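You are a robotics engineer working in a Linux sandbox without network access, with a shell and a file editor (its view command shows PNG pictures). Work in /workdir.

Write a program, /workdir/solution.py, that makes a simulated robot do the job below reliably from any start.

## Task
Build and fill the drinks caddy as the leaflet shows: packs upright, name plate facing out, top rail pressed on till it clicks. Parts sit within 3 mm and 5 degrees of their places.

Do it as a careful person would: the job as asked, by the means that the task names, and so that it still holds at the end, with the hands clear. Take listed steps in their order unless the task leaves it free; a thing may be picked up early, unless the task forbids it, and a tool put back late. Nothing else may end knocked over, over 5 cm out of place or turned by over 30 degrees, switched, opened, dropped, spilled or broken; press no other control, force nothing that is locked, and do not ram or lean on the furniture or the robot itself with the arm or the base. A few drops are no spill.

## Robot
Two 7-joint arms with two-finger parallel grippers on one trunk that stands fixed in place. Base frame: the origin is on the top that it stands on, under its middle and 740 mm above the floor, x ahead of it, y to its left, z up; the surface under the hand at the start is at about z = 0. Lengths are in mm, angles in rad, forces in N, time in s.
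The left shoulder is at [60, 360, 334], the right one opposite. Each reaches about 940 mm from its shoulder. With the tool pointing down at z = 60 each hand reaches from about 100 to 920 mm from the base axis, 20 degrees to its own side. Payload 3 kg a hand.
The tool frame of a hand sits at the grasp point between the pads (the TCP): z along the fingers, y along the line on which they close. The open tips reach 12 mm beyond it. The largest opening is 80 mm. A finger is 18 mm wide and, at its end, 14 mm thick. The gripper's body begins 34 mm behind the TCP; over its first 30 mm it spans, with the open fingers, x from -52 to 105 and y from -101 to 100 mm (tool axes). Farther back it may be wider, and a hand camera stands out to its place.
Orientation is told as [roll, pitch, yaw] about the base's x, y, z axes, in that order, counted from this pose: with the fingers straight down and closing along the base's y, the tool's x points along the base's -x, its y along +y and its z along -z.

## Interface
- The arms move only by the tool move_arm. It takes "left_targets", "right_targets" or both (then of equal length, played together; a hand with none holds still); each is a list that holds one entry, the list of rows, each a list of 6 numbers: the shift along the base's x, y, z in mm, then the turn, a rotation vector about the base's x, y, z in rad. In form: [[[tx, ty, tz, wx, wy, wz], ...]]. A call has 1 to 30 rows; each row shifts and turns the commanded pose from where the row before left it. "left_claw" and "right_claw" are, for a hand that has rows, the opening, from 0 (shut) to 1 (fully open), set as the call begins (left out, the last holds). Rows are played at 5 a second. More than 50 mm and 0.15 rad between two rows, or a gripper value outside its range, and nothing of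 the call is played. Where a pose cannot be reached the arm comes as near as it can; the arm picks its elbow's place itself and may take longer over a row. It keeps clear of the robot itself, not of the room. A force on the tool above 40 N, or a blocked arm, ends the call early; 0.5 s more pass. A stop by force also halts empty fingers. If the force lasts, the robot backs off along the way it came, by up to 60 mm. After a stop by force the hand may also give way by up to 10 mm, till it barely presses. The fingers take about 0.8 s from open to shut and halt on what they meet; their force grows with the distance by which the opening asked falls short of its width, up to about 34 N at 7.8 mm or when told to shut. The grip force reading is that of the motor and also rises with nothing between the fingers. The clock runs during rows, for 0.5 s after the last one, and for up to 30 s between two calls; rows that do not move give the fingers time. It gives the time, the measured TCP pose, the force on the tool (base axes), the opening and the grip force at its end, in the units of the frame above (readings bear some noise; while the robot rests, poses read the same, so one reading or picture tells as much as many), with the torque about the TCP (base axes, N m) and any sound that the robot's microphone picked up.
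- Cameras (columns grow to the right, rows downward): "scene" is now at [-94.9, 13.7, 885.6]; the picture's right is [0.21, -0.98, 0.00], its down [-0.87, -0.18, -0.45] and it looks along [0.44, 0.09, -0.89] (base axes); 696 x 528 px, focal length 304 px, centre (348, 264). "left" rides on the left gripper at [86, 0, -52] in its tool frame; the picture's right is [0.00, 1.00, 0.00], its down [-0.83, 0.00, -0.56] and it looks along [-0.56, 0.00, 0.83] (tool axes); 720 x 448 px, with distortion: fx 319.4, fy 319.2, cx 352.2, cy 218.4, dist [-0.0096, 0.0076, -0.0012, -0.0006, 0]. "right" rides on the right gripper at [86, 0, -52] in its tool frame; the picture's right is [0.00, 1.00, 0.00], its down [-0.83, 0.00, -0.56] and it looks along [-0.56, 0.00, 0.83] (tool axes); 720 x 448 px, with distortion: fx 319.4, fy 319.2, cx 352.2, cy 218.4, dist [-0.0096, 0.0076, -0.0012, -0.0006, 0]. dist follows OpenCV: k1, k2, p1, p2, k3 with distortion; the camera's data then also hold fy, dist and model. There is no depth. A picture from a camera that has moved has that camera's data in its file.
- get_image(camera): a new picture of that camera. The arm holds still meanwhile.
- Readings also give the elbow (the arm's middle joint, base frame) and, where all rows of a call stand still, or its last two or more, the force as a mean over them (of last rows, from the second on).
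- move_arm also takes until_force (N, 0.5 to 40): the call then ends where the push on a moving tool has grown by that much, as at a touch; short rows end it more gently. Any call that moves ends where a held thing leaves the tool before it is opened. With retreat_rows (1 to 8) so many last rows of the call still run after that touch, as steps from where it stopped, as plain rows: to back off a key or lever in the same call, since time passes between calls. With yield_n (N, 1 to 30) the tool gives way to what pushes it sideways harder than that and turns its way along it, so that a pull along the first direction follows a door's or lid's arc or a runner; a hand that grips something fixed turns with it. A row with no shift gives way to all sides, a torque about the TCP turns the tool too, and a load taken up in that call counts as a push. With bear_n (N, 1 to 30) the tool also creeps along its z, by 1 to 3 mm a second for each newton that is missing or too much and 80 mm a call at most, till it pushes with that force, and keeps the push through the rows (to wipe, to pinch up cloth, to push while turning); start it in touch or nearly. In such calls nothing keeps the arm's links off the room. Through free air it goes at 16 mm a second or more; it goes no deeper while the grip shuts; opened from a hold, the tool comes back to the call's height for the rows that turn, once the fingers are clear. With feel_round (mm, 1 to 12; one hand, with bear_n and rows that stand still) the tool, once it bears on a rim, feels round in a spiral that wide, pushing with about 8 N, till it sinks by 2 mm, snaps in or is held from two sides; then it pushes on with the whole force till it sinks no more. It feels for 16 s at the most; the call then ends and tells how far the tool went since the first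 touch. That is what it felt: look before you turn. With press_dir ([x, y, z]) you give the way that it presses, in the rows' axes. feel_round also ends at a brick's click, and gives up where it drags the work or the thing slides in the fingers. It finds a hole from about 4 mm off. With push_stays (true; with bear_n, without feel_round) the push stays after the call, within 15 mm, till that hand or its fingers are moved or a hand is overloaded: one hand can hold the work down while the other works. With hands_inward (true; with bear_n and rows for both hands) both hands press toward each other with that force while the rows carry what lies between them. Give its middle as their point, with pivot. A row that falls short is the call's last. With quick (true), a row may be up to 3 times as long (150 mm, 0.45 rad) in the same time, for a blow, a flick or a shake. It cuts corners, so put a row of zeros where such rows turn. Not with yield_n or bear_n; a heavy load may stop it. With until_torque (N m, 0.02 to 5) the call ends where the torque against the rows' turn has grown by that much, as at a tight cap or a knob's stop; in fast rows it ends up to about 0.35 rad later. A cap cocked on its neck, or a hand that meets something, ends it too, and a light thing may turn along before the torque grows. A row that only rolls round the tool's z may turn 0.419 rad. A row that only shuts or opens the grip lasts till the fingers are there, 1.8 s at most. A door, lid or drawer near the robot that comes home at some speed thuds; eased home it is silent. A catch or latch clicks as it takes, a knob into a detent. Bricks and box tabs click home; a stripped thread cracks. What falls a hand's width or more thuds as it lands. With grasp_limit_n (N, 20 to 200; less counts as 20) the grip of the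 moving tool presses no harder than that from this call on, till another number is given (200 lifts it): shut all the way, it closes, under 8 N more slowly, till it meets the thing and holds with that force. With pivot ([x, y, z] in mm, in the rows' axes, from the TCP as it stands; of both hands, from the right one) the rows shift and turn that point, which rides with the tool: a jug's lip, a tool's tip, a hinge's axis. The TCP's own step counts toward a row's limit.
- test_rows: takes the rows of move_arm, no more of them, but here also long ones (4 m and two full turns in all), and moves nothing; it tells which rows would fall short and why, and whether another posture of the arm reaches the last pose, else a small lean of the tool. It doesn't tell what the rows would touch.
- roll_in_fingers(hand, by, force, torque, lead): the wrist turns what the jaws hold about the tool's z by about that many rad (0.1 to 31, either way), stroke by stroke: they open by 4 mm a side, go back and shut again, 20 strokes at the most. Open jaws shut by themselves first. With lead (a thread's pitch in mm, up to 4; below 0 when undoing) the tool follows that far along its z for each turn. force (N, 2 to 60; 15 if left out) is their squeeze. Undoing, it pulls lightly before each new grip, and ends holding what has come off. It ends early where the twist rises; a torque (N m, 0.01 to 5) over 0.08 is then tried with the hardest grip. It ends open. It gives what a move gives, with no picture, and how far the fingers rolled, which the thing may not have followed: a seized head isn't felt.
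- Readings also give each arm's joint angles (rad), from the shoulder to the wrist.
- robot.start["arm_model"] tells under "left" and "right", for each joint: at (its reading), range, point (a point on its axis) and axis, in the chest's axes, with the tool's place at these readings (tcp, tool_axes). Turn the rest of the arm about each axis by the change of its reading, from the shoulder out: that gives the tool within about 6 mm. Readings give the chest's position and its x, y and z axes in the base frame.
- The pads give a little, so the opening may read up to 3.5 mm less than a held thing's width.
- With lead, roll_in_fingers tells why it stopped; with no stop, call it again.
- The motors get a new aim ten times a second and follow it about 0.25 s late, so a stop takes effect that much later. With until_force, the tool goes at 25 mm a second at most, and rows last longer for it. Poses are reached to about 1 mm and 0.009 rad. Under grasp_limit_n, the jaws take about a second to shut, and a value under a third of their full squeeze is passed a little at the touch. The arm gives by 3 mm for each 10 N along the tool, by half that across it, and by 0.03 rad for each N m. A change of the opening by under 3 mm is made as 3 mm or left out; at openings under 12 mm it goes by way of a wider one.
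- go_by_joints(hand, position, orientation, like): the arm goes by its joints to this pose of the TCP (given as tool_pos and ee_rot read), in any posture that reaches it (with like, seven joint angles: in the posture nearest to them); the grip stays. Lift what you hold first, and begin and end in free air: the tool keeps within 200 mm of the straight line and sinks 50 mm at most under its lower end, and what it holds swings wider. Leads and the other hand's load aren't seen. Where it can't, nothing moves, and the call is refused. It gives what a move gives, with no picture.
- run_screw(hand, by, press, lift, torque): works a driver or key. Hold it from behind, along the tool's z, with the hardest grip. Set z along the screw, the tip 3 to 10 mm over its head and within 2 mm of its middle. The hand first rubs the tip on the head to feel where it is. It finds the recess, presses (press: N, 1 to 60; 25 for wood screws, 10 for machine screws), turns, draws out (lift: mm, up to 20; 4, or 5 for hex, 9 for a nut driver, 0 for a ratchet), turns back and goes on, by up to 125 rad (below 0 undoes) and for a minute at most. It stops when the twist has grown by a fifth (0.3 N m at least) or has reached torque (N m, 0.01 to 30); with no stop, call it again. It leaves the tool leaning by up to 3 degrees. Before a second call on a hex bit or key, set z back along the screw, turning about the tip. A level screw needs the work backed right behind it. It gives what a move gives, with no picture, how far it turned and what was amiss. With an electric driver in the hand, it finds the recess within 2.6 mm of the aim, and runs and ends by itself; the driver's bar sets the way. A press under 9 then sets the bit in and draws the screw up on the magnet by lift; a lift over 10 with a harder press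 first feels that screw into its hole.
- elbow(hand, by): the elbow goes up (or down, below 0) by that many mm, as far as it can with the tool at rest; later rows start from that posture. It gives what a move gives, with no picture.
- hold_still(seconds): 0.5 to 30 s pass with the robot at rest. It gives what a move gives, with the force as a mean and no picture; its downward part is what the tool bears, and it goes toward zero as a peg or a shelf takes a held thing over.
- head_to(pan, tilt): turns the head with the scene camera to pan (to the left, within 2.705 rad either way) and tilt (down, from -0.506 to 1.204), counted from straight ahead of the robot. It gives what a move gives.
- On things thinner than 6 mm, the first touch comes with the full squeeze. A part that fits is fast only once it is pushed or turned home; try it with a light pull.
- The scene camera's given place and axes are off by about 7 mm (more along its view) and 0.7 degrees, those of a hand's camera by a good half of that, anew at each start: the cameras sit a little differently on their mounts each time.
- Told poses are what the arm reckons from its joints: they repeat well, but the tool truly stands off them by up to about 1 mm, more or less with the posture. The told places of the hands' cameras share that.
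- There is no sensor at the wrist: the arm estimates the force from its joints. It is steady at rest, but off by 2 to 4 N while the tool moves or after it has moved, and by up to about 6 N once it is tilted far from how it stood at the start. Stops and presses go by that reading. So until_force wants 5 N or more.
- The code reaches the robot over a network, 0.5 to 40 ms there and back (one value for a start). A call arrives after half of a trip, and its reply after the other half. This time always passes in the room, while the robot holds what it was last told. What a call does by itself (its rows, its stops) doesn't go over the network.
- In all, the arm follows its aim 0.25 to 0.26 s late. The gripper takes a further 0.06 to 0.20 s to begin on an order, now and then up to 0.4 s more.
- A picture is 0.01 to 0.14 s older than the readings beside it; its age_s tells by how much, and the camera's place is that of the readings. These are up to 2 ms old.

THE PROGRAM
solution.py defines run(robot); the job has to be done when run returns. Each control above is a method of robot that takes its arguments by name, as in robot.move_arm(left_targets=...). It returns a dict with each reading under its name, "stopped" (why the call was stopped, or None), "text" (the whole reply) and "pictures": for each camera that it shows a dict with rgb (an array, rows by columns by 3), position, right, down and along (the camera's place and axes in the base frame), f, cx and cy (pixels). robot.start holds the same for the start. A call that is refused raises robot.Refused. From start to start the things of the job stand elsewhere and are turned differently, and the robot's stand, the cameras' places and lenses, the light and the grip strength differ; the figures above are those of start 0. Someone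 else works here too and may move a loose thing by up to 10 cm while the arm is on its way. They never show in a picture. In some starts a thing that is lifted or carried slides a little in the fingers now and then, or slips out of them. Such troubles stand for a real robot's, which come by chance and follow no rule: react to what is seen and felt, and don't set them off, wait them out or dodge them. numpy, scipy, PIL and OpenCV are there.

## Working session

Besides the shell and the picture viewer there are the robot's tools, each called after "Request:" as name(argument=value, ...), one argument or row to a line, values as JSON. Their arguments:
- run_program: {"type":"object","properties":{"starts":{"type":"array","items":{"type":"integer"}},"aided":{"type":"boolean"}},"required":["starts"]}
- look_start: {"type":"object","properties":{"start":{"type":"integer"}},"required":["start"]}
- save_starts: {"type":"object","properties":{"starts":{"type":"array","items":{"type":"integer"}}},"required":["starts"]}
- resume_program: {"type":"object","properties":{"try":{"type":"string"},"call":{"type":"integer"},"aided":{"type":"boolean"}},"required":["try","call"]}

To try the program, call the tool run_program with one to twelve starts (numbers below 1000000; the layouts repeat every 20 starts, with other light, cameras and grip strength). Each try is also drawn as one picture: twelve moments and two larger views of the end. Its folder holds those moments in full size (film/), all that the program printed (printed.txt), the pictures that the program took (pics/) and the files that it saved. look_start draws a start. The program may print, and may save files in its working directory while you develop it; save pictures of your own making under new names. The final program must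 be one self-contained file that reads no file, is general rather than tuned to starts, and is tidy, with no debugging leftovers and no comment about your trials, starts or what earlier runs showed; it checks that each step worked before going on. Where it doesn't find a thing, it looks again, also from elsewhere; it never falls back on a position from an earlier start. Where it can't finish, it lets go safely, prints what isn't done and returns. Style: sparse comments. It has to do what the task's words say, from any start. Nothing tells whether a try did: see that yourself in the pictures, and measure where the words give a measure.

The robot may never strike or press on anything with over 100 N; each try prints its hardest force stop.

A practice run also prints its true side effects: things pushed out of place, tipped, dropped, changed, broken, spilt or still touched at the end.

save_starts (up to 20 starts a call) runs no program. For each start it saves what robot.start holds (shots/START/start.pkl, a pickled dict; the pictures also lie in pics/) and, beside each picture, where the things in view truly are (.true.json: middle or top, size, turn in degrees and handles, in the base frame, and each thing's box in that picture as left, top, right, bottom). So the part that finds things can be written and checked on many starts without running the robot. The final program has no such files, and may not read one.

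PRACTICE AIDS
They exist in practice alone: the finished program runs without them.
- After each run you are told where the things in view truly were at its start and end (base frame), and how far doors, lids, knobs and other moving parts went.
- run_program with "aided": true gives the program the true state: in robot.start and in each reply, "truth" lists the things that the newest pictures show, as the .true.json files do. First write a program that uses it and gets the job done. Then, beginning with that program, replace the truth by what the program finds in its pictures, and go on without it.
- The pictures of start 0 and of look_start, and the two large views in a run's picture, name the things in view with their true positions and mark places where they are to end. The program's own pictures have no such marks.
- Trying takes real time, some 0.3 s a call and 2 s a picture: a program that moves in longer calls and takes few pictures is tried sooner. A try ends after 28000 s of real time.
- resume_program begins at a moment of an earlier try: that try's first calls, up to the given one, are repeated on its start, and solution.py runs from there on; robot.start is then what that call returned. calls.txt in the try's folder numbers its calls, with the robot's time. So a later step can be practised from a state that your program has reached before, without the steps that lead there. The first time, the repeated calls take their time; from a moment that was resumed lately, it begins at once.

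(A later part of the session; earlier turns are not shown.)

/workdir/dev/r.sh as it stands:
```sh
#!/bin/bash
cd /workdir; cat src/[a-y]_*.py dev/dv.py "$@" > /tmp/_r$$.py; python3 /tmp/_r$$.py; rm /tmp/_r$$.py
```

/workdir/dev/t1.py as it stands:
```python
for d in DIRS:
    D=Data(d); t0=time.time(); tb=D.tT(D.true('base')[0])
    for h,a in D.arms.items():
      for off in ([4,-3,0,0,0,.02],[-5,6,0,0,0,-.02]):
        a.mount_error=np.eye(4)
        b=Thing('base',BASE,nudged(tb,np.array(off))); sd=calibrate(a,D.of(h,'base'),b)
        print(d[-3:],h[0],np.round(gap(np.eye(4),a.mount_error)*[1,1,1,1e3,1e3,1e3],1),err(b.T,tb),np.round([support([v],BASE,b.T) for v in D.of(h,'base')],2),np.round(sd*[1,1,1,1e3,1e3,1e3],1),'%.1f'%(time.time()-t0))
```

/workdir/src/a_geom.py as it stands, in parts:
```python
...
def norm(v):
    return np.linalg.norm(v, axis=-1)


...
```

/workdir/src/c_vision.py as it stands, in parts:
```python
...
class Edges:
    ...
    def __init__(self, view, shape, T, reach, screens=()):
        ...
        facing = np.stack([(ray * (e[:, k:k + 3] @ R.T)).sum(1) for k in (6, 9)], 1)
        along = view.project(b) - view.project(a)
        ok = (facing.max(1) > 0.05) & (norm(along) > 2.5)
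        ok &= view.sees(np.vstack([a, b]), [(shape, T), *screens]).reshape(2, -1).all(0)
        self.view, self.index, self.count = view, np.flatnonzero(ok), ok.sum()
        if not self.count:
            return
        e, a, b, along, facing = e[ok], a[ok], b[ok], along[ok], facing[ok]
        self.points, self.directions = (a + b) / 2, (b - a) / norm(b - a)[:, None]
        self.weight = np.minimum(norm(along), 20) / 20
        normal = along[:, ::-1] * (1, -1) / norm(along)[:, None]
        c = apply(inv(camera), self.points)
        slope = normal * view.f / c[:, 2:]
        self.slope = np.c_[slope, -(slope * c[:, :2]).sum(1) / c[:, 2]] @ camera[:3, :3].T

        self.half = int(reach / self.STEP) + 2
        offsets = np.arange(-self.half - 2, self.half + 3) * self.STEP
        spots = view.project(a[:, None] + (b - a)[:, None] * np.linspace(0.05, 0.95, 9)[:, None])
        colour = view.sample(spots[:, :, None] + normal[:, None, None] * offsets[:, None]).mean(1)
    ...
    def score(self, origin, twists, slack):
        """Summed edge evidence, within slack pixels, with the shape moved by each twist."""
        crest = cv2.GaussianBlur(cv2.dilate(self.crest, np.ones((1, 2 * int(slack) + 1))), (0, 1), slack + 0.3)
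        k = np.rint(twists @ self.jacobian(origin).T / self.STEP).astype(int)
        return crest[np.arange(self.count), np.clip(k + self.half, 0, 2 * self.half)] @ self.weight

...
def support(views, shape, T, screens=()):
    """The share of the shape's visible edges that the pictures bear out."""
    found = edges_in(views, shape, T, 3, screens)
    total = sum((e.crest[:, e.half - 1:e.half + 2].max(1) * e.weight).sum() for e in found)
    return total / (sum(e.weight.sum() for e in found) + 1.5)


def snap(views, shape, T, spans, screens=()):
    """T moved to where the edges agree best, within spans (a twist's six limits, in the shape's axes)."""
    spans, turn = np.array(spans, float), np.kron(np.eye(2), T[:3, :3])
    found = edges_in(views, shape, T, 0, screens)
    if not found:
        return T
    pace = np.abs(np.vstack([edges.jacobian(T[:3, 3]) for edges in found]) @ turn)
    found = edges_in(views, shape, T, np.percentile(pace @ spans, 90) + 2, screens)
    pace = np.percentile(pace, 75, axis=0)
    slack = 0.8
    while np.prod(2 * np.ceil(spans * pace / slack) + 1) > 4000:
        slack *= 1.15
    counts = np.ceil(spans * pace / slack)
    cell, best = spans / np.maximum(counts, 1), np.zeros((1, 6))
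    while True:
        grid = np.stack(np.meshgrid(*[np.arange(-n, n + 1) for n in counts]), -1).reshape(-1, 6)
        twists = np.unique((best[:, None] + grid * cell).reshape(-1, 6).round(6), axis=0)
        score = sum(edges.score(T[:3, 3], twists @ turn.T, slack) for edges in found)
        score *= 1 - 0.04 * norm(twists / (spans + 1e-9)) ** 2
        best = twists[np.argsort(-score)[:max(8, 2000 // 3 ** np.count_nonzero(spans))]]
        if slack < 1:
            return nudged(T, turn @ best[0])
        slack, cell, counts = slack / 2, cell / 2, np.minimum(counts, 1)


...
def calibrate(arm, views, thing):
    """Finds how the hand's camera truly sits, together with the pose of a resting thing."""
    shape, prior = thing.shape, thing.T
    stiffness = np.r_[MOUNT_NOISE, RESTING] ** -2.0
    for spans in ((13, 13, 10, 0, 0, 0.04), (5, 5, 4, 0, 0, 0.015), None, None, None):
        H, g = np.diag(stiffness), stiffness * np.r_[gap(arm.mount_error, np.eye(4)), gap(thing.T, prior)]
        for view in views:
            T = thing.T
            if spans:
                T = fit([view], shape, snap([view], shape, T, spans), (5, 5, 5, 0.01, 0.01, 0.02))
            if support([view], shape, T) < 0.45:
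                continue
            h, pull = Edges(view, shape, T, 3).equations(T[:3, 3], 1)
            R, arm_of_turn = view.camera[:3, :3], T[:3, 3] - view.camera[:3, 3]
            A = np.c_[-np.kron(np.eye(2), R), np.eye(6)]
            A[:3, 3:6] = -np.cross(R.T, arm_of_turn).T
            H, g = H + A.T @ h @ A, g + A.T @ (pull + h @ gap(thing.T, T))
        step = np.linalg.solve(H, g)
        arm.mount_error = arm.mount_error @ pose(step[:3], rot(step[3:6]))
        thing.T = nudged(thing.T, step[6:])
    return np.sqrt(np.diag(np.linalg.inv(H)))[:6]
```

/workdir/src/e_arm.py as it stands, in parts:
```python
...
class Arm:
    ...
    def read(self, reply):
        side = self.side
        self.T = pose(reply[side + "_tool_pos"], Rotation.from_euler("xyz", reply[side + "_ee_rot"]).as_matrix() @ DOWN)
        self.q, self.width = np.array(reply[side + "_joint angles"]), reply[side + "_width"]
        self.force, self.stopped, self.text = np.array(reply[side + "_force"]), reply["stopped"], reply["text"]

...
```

View /workdir/v/a.png

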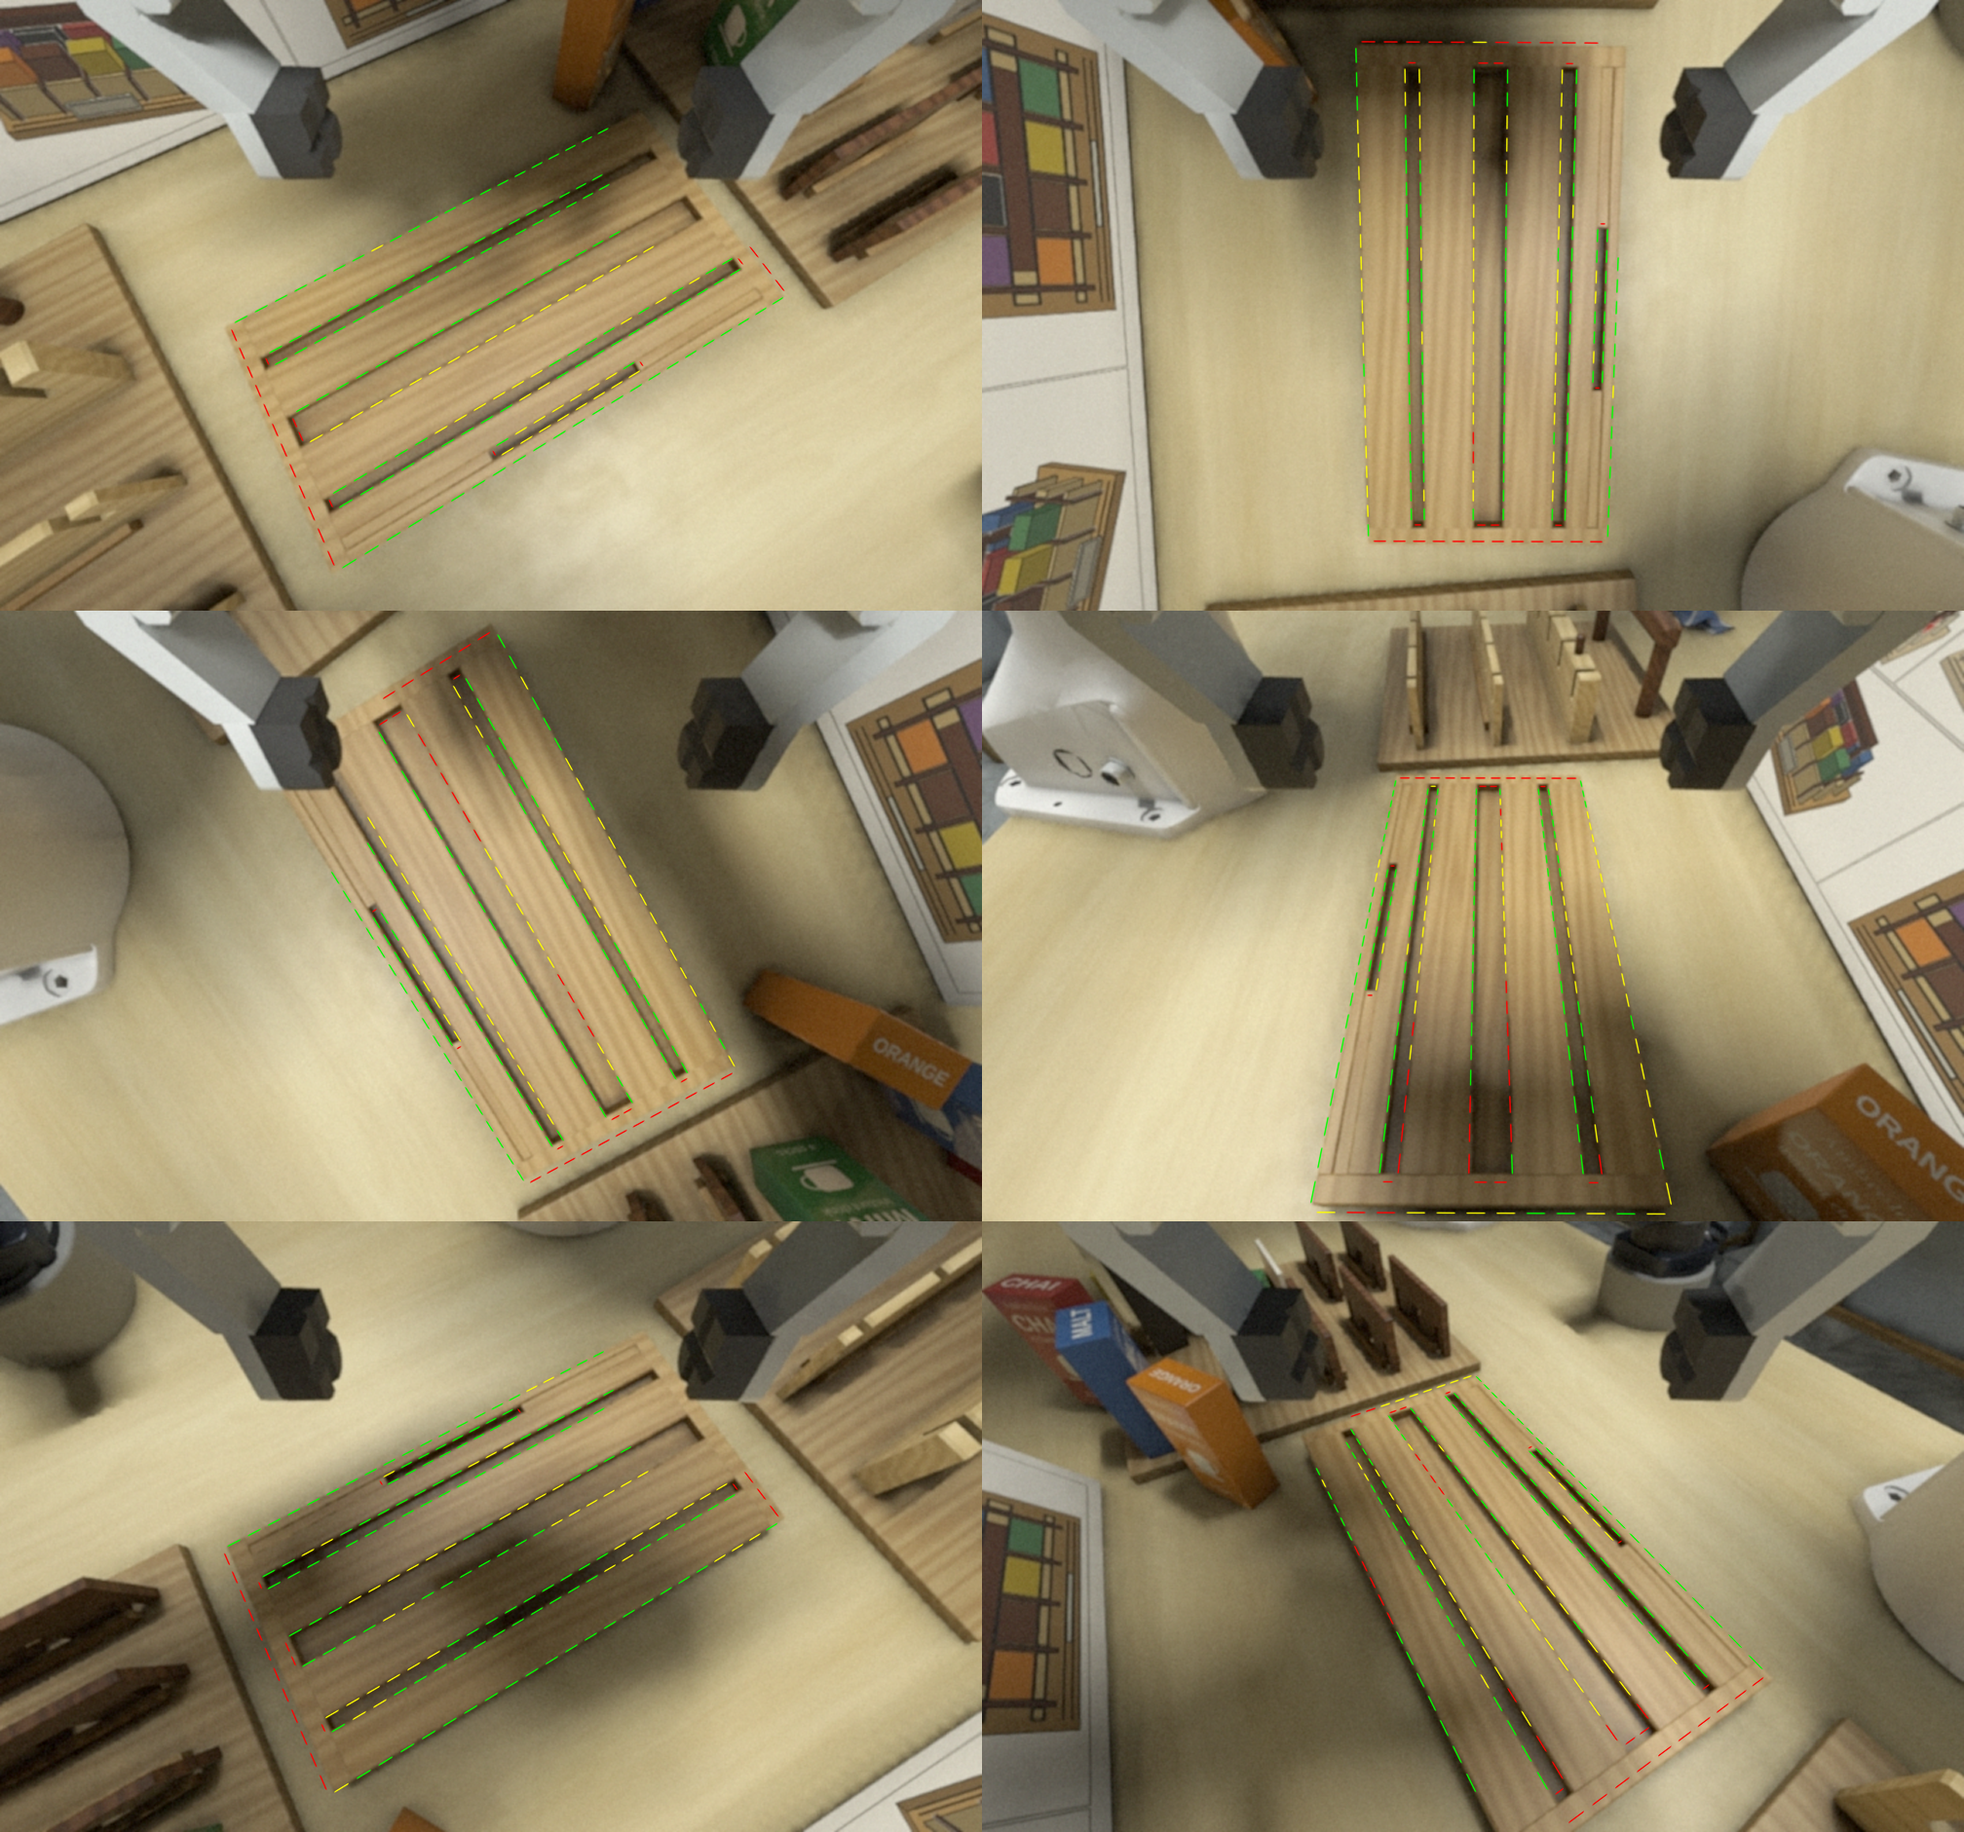

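```bash
cd /workdir && python3 - <<'E'
s=open('src/c_vision.py').read()
s=s.replace('''        self.points, self.directions = (a + b) / 2, (b - a) / norm(b - a)[:, None]
        self.weight = np.minimum(norm(along), 20) / 20
''','''        self.points, self.weight = (a + b) / 2, np.minimum(norm(along), 20) / 20
        runs = np.abs(e[:, 3:6] - e[:, :3]).argmax(1)
        totals = np.bincount(runs, self.weight)
        self.share = self.weight * np.minimum(np.sqrt(totals.max() / totals[runs]), 4)
''')
s=s.replace("2 * self.half)] @ self.weight","2 * self.half)] @ self.share")
s=s.replace('''.max(1) * e.weight).sum() for e in found)
    return total / (sum(e.weight.sum() for e in found) + 1.5)''','''.max(1) * e.share).sum() for e in found)
    return total / (sum(e.share.sum() for e in found) + 1.5)''')
s=s.replace("pace = np.percentile(pace, 75, axis=0)","pace = np.percentile(pace, 95, axis=0)")
s=s.replace("np.percentile(pace @ spans, 90) + 2","np.percentile(pace @ spans, 90) + 3")
s=s.replace("(13, 13, 10, 0, 0, 0.04), (5, 5, 4, 0, 0, 0.015), None","(16, 16, 12, 0, 0, 0.04), (7, 7, 5, 0, 0, 0.02), (4, 4, 3, 0, 0, 0.01), None")
open('src/c_vision.py','w').write(s)
E
dev/r.sh dev/ds.py dev/t1.py
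```

```text
101 l [ 5.2  4.2 -3.7  1.4 -0.7 -1.5]   0.7   0.6  -0.3  -0.4 [0.74 0.79 0.79 0.78 0.81 0.8 ] [0.5 0.5 0.5 1.4 2.  4.1] 0.9
101 l [ 5.2  4.2 -3.7  1.4 -0.7 -1.4]   0.7   0.6  -0.3  -0.4 [0.74 0.79 0.79 0.78 0.81 0.8 ] [0.5 0.5 0.5 1.4 2.  4.1] 1.8
101 r [ 2.8  4.3 -0.4 -1.8  7.1  5.1]  -0.7   0.8  -0.0  -0.6 [0.78 0.83 0.78 0.78 0.84 0.8 ] [0.4 0.4 0.5 1.3 1.7 4.3] 2.7
101 r [ 2.8  4.3 -0.4 -1.8  7.1  5.2]  -0.7   0.8  -0.0  -0.6 [0.78 0.83 0.78 0.77 0.84 0.8 ] [0.4 0.4 0.5 1.3 1.7 4.3] 3.6
102 l [ 6.3 -0.3  3.5  7.1 -2.6 -3.7]   0.1   0.0  -0.2   0.7 [0.74 0.72 0.72 0.86 0.89 0.83] [0.4 0.4 0.5 1.3 1.6 3.8] 0.9
102 l [ 6.3 -0.4  3.5  7.1 -2.5 -3.5]   0.1   0.1  -0.2   0.7 [0.74 0.72 0.72 0.86 0.89 0.83] [0.4 0.4 0.5 1.3 1.6 3.8] 1.8
102 r [ 3.5 -0.8  0.6  4.9  1.9  1.4]  -1.4   0.7  -0.1   0.8 [0.79 0.75 0.7  0.86 0.79 0.83] [0.5 0.4 0.4 1.3 1.8 3.3] 2.6
102 r [ 3.5 -0.8  0.6  4.9  1.9  1.5]  -1.4   0.7  -0.1   0.8 [0.79 0.75 0.7  0.86 0.79 0.83] [0.5 0.4 0.4 1.3 1.8 3.3] 3.4
103 l [-0.6  1.5 -1.  -6.5  0.4  5.3]  -0.4  -0.2  -0.2  -0.3 [0.75 0.78 0.77 0.82 0.8  0.8 ] [0.5 0.5 0.5 1.4 1.9 4. ] 0.9
103 l [-0.6  1.4 -1.  -6.5  0.4  5.3]  -0.4  -0.2  -0.2  -0.3 [0.75 0.78 0.77 0.82 0.8  0.8 ] [0.5 0.5 0.5 1.4 1.9 4. ] 1.8
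103 r [ 1.9  1.   0.4  6.2 -0.4  1.2]   0.2  -1.2  -0.1  -0.2 [0.73 0.76 0.76 0.76 0.81 0.78] [0.5 0.4 0.4 1.3 1.7 4.4] 2.6
103 r [ 1.9  1.   0.4  6.1 -0.4  1.3]   0.2  -1.2  -0.1  -0.2 [0.73 0.76 0.76 0.76 0.81 0.78] [0.5 0.4 0.4 1.3 1.7 4.4] 3.4
104 l [-0.9  1.  -2.4  2.3  4.8 -2.2]   0.6   0.2   0.1  -0.5 [0.81 0.79 0.77 0.84 0.82 0.82] [0.5 0.4 0.5 1.3 2.  4.5] 0.8
104 l [-0.8  1.  -2.4  2.3  4.7 -2.1]   0.6   0.2   0.0  -0.5 [0.81 0.79 0.77 0.84 0.82 0.82] [0.5 0.4 0.5 1.3 2.  4.6] 1.6
104 r [ 2.3 -0.9  7.6 -7.5  6.6 -1.7]  -2.2   0.3   0.2   0.1 [0.81 0.78 0.86 0.72 0.77 0.84] [0.5 0.4 0.4 1.2 1.7 2.9] 2.4
104 r [ 2.3 -0.9  7.6 -7.5  6.6 -1.7]  -2.2   0.3   0.2   0.1 [0.81 0.78 0.86 0.72 0.77 0.84] [0.5 0.4 0.4 1.2 1.7 2.9] 3.1
105 l [-0.  -4.2 -1.9  5.  -4.2 -0.4]  -0.2   0.4  -0.2  -0.5 [0.79 0.71 0.71 0.87 0.79 0.85] [0.5 0.4 0.5 1.2 1.8 4.1] 0.8
105 l [-0.  -4.2 -1.9  5.1 -4.2 -0.3]  -0.2   0.4  -0.2  -0.5 [0.79 0.71 0.71 0.87 0.79 0.85] [0.5 0.4 0.5 1.2 1.8 4.1] 1.5
105 r [-3.8 -3.3  3.9  4.   1.3  4.6]  -0.0  -1.5  -0.3  -0.7 [0.74 0.71 0.66 0.85 0.85 0.85] [0.5 0.4 0.4 1.4 1.6 3.3] 2.3
105 r [-3.8 -3.3  3.9  4.   1.3  4.7]  -0.0  -1.5  -0.3  -0.7 [0.74 0.71 0.66 0.85 0.85 0.85] [0.5 0.4 0.4 1.4 1.6 3.3] 3.1
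113 l [-0.7  1.8 -0.2  0.8  5.   4.7]   0.1   1.0  -0.1  -0.1 [0.75 0.76 0.73 0.82 0.86 0.82] [0.5 0.4 0.5 1.3 1.7 4. ] 0.8
113 l [-0.8  1.7 -0.2  0.8  5.   4.7]   0.1   1.0  -0.1  -0.1 [0.76 0.76 0.73 0.82 0.86 0.82] [0.5 0.4 0.5 1.3 1.7 4. ] 1.6
113 r [-2.8 -8.3  7.7  4.4  2.2  2.9]  -0.4  -1.0   0.2   0.2 [0.9  0.78 0.82 0.74 0.73 0.8 ] [0.5 0.4 0.4 1.2 1.7 3.1] 2.3
113 r [-2.8 -8.2  7.9  4.6  2.2  3.1]  -0.5  -1.0   0.1   0.2 [0.9  0.78 0.81 0.74 0.73 0.79] [0.5 0.4 0.4 1.2 1.7 3.1] 3.1
```

```bash
cd /workdir && ls && ls src dev runs && wc -l src/* dev/*.py && cat src/a_geom.py src/b_parts.py
```

```text
__pycache__
dev
pics
runs
shots
solution.py
src
start0
v
dev:
cal0.py
ds.py
dv.py
fake.py
k1.py
kin0.py
m1.py
m2.py
m3.py
m4.py
metro.py
mk.sh
mont.py
mot0.py
mot1.py
r.sh
run_survey.py
t1.py
t2.py
vis0.py

runs:
002_start13
003_start0
004_start0
005_start0
006_start0
007_start101
007_start102
007_start103
007_start104
007_start105
007_start113

src:
a_geom.py
b_parts.py
c_vision.py
d_search.py
e_arm.py
f_cell.py
  161 src/a_geom.py
  106 src/b_parts.py
  207 src/c_vision.py
   76 src/d_search.py
  126 src/e_arm.py
   94 src/f_cell.py
   40 dev/cal0.py
   26 dev/ds.py
   32 dev/dv.py
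   15 dev/fake.py
   21 dev/k1.py
   35 dev/kin0.py
   31 dev/m1.py
   41 dev/m2.py
   54 dev/m3.py
   24 dev/m4.py
   33 dev/metro.py
   23 dev/mont.py
   23 dev/mot0.py
   22 dev/mot1.py
   25 dev/run_survey.py
    7 dev/t1.py
    3 dev/t2.py
   23 dev/vis0.py
 1248 total
"""Builds and fills the drinks caddy: name plate, walls, dividers, packs, top rail."""
import itertools

import cv2
import numpy as np
from scipy.optimize import linear_sum_assignment
from scipy.spatial.transform import Rotation

PI = np.pi
EX, EY, EZ = np.eye(3)
CORNERS = np.array(list(itertools.product((-1.0, 1.0), repeat=3)))


class Trouble(Exception):
    """A step did not work."""


# ---------------------------------------------------------------- geometry

def rot(vector):
    return cv2.Rodrigues(np.asarray(vector, float))[0]


def rotvec(matrix):
    return Rotation.from_matrix(matrix).as_rotvec()


def pose(p=(0, 0, 0), R=np.eye(3)):
    T = np.eye(4)
    T[:3, :3], T[:3, 3] = R, p
    return T


def flat(x, y, z, yaw=0.0):
    return pose((x, y, z), rot(EZ * yaw))


def inv(T):
    return pose(-T[:3, :3].T @ T[:3, 3], T[:3, :3].T)


def apply(T, points):
    return np.asarray(points) @ T[:3, :3].T + T[:3, 3]


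def shifted(T, by):
    return pose(T[:3, 3] + by, T[:3, :3])


def nudged(T, twist):
    """T shifted and turned about its own origin, in outer axes."""
    return pose(T[:3, 3] + twist[:3], rot(twist[3:]) @ T[:3, :3])


def gap(A, B):
    """The twist that takes A to B."""
    return np.r_[B[:3, 3] - A[:3, 3], rotvec(B[:3, :3] @ A[:3, :3].T)]


def line(A, B, step=45.0, turn=0.13):
    """Evenly spaced poses after A, up to B."""
    twist = gap(A, B)
    count = max(1, int(np.ceil(max(norm(twist[:3]) / step, norm(twist[3:]) / turn))))
    return [nudged(A, twist * (k + 1) / count) for k in range(count)]


def yaw_of(T):
    return np.arctan2(T[1, 0], T[0, 0])


def wrap(angle):
    return (angle + PI) % (2 * PI) - PI


def norm(v):
    return np.linalg.norm(v, axis=-1)


def around(middle, half):
    return middle - half, middle + half


def box(x, y, z):
    return np.array([x, y, z], float).T


def hidden(eye, points, boxes):
    """Whether a box lies between the eye and each point."""
    ray = (points - eye)[:, None, :]
    ray = np.where(np.abs(ray) < 1e-9, 1e-9, ray)
    a, b = (boxes[:, 0] - eye) / ray, (boxes[:, 1] - eye) / ray
    enter, leave = np.minimum(a, b).max(-1), np.maximum(a, b).min(-1)
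    return ((enter < leave) & (leave > 0) & (enter < 1)).any(-1)


def solids(boxes, poses):
    """The boxes at each pose, as rows of middle, half sizes and axes."""
    poses = np.reshape(poses, (-1, 4, 4))
    middle = boxes.mean(1) @ poses[:, :3, :3].transpose(0, 2, 1) + poses[:, None, :3, 3]
    half = np.tile((boxes[:, 1] - boxes[:, 0]) / 2, (len(poses), 1))
    return np.c_[middle.reshape(-1, 3), half, np.repeat(poses[:, :3, :3].reshape(-1, 9), len(boxes), 0)]


def separation(first, second, cap=60.0):
    """The least gap between two sets of solids (below 0: overlap), or cap if it is wider."""
    axes = second[:, 6:].reshape(-1, 3, 3)
    local = np.einsum("abi,bij->abj", first[:, None, :3] - second[:, :3], axes)
    i, j = np.nonzero((np.abs(local) - second[:, 3:6]).max(-1) - norm(first[:, None, 3:6]) < cap)
    a, b = first[i], second[j]
    back = a[:, 6:].reshape(-1, 3, 3).transpose(0, 2, 1)
    C = back @ axes[j]
    t = back @ (b[:, :3] - a[:, :3])[..., None]
    A, ha, hb = np.abs(C), a[:, 3:6, None], b[:, None, 3:6]
    p, q = [1, 2, 0], [2, 0, 1]
    faces = np.maximum(np.abs(t[..., 0]) - ha[..., 0] - (A * hb).sum(2),
                       np.abs((C * t).sum(1)) - hb[:, 0] - (A * ha).sum(1))
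    crossed = (np.abs(t[:, q] * C[:, p] - t[:, p] * C[:, q]) - ha[:, p] * A[:, q] - ha[:, q] * A[:, p]
               - hb[..., p] * A[..., q] - hb[..., q] * A[..., p])
    crossed = np.where(A < 0.999, crossed / np.sqrt(np.maximum(1 - C ** 2, 1e-6)), -np.inf)
    return np.maximum(faces.max(1), crossed.max((1, 2))).min(initial=cap)


class Shape:
    """Solid boxes and the edges that show in a picture, in a part's own axes."""

    def __init__(self, boxes):
        self.boxes = np.array(boxes, float)
        self.lo, self.hi = self.boxes[:, 0].min(0), self.boxes[:, 1].max(0)
        self.edges, self.posts = np.zeros((0, 13)), []

    def edge(self, a, b, face, other, bright=0):
        """An edge between two faces; bright is 1 where `face` is the brighter side, -1 where darker."""
        a, b = np.array(a, float), np.array(b, float)
        cuts = np.linspace(a, b, int(np.ceil(norm(b - a) / 12)) + 1)
        rows = [np.r_[p, q, face, other, bright] for p, q in zip(cuts, cuts[1:])]
        self.edges = np.vstack([self.edges, rows])

    def rim(self, x, y, z, up=1, hole=False, bright=0, trim=0.8):
        """The four edges round a level rectangle."""
        out = -1 if hole else 1
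        for i, s in enumerate((-out, out)):
            self.edge((x[0] + trim, y[i], z), (x[1] - trim, y[i], z), up * EZ, s * EY, bright)
            self.edge((x[i], y[0] + trim, z), (x[i], y[1] - trim, z), up * EZ, s * EX, bright)

    def uprights(self, x, y, z, notch=False):
        for (i, sx), (j, sy) in itertools.product(enumerate((-1, 1)), repeat=2):
            self.edge((x[i], y[j], z[0]), (x[i], y[j], z[1]), sy * EY, (-sx if notch else sx) * EX)

    def outline(self, eye):
        """The edges, and the flanks of the dark round posts as seen from eye."""
        rows = [self.edges]
        for x, radius, z0, z1 in self.posts:
            toward = np.r_[eye[0] - x, eye[1], 0]
            near = min(radius / norm(toward), 0.9)
            toward /= norm(toward)
            cuts = np.linspace(z0, z1, int((z1 - z0) / 12) + 2)
            for side in (-1, 1):
                out = toward * near + side * np.cross(EZ, toward) * np.sqrt(1 - near ** 2)
                p = x * EX + radius * out
                rows.append([np.r_[p + a * EZ, p + b * EZ, toward, out, -1] for a, b in zip(cuts, cuts[1:])])
        return np.vstack(rows)


# ---------------------------------------------------------------- parts (mm; x along the part, z up from its foot)

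TRAY_TOP, BASE_TOP, GROOVE_FLOOR, WALL_TOP = 10.0, 18.0, 10.0, 64.0
SIDE_Y, PLATE_Y, ROW_Y = 41.0, -61.0, 23.0
NOTCH_X = (-112.0, -56.0, 0.0, 56.0, 112.0)
CELL_X = (-84.0, -28.0, 28.0, 84.0)
PEG_X, PEG_HEIGHT, NOTCH_DEPTH, NOTCH_HALF = 84.0, 14.0, 23.2, 3.6
BACK_ROW = ("berry", "coffee", "chai", "malt")
FRONT_ROW = ("orange", "cocoa", "lemon", "mint")


def base_shape():
    slots = [(around(0, 127.75), around(y, half)) for y, half in ((-SIDE_Y, 3.75), (0, 8.75), (SIDE_Y, 3.75))]
    slots.append((around(0, 45.5), around(PLATE_Y, 2.65)))
    shape = Shape([box((-138, 138), (-70, 70), (0, BASE_TOP))])
    shape.rim((-138, 138), (-70, 70), BASE_TOP)
    for x, y in slots:
        shape.rim(x, y, BASE_TOP, hole=True, bright=1)
    return shape


def block_shape(length, thickness, height):
    x, y = around(0, length / 2), around(0, thickness / 2)
    shape = Shape([box(x, y, (0, height))])
    shape.rim(x, y, height)
    shape.rim(x, y, 0, up=-1)
    shape.uprights(x, y, (1, height - 1))
    return shape


def wall_shape(thickness, pegs=()):
    y, top = around(0, thickness / 2), WALL_TOP - GROOVE_FLOOR
    floor = top - NOTCH_DEPTH
    ends = [-127] + [x + s * NOTCH_HALF for x in NOTCH_X for s in (-1, 1)] + [127]
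    teeth = list(zip(ends[::2], ends[1::2]))
    shape = Shape([box((-127, 127), y, (0, floor))] + [box(x, y, (floor, top)) for x in teeth]
                  + [box(around(x, 4), (-4, 4), (top, top + PEG_HEIGHT)) for x in pegs])
    for x in teeth:
        shape.rim((x[0] + 0.6, x[1] - 0.6), y, top)
    for x in NOTCH_X:
        shape.uprights(around(x, NOTCH_HALF), y, (floor + 1, top - 2), notch=True)
        for side in y:
            shape.edge((x - 3, side, floor), (x + 3, side, floor), EZ, np.sign(side) * EY)
    shape.uprights((-127, 127), y, (9, top - 2))
    shape.posts = [(x, 3.95, top + 2, top + PEG_HEIGHT - 2) for x in pegs]
    return shape


def divider_shape():
    y, top = (-3, 3), WALL_TOP - BASE_TOP
    notches = [around(-SIDE_Y, NOTCH_HALF), around(0, 5 + NOTCH_HALF), around(SIDE_Y, NOTCH_HALF)]
    ends = [-53, *np.ravel(notches), 53]
    shape = Shape([box((-53, 53), y, (NOTCH_DEPTH, top))]
                  + [box(x, y, (0, NOTCH_DEPTH)) for x in zip(ends[::2], ends[1::2])])
    shape.rim((-53, 53), y, top)
    shape.uprights((-53, 53), y, (1, top - 1))
    for x in notches:
        shape.uprights(x, y, (10, NOTCH_DEPTH - 1), notch=True)
        for side in y:
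            shape.edge((x[0] + 1, side, NOTCH_DEPTH), (x[1] - 1, side, NOTCH_DEPTH), -EZ, np.sign(side) * EY)
    return shape


def rail_shape():
    x, y, z = around(0, 93.4), around(0, 7.6), (58.0, 72.4)
    shape = Shape([box(x, y, z)] + [box(around(s * PEG_X, 6), (-6, 6), (0, z[0])) for s in (-1, 1)])
    shape.rim(x, y, z[1], trim=2)
    shape.rim(x, y, z[0], up=-1, trim=2)
    shape.uprights(x, y, (z[0] + 2, z[1] - 2))
    for s in (-1, 1):
        shape.posts.append((s * PEG_X, 7.9, 3, z[0] - 3))
        for angle in np.arange(8) * PI / 4:
            out = rot(EZ * angle) @ EX
            middle, half = s * PEG_X * EX + 7.7 * out, 2.2 * np.cross(EZ, out)
            shape.edge(middle - half, middle + half, -EZ, out)
    return shape


BASE, SIDE, MIDDLE = base_shape(), wall_shape(6), wall_shape(16, (-PEG_X, PEG_X))
DIVIDER, RAIL = divider_shape(), rail_shape()
PLATE, PACK, LEAFLET = block_shape(90, 4, 34), block_shape(46, 26, 82), block_shape(420, 4, 300)
LEAFLET_LEAN, LEAFLET_X = np.radians(30), 503.0

# The hand in the tool's axes: palm, body, camera, the box opposite it, wrist.
HAND = np.array([box((-20, 20), (-101, 101), (-58, -34)), box((-31, 31), (-103, 103), (-105, -58)),
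                 box((20, 106), (-18, 18), (-95, -36)), box((-53, -20), (-20, 20), (-90, -34)),
                 box((-52, 52), (-52, 52), (-165, -105)), box((-70, 70), (-70, 70), (-290, -165))])

# The room: table with its trays, back wall, shelf, the robot's two columns and its camera mast.
ROOM = np.array([box((-200, 900), (-1200, 1200), (-100, TRAY_TOP)), box((738, 900), (-1200, 1200), (0, 900)),
                 box((425, 900), (-1200, 1200), (640, 900)), box((-100, 60), (-60, 60), (0, 900)),
                 box((-100, 118), (305, 415), (0, 400)), box((-100, 118), (-415, -305), (0, 400))])


def finger_boxes(width):
    """Both fingers in the tool's axes, as stacked boxes."""
    steps = ((12, 2, 0, 15), (2, -7, 0, 18), (-7, -20, 7, 23), (-20, -40, 10, 27))
    return np.array([box((-10, 10), sorted((s * (width / 2 + inner), s * (width / 2 + outer))), (z1, z0))
                     for s in (-1, 1) for z0, z1, inner, outer in steps])


class Thing:
    def __init__(self, name, shape, T):
        self.name, self.shape, self.T = name, shape, T
```

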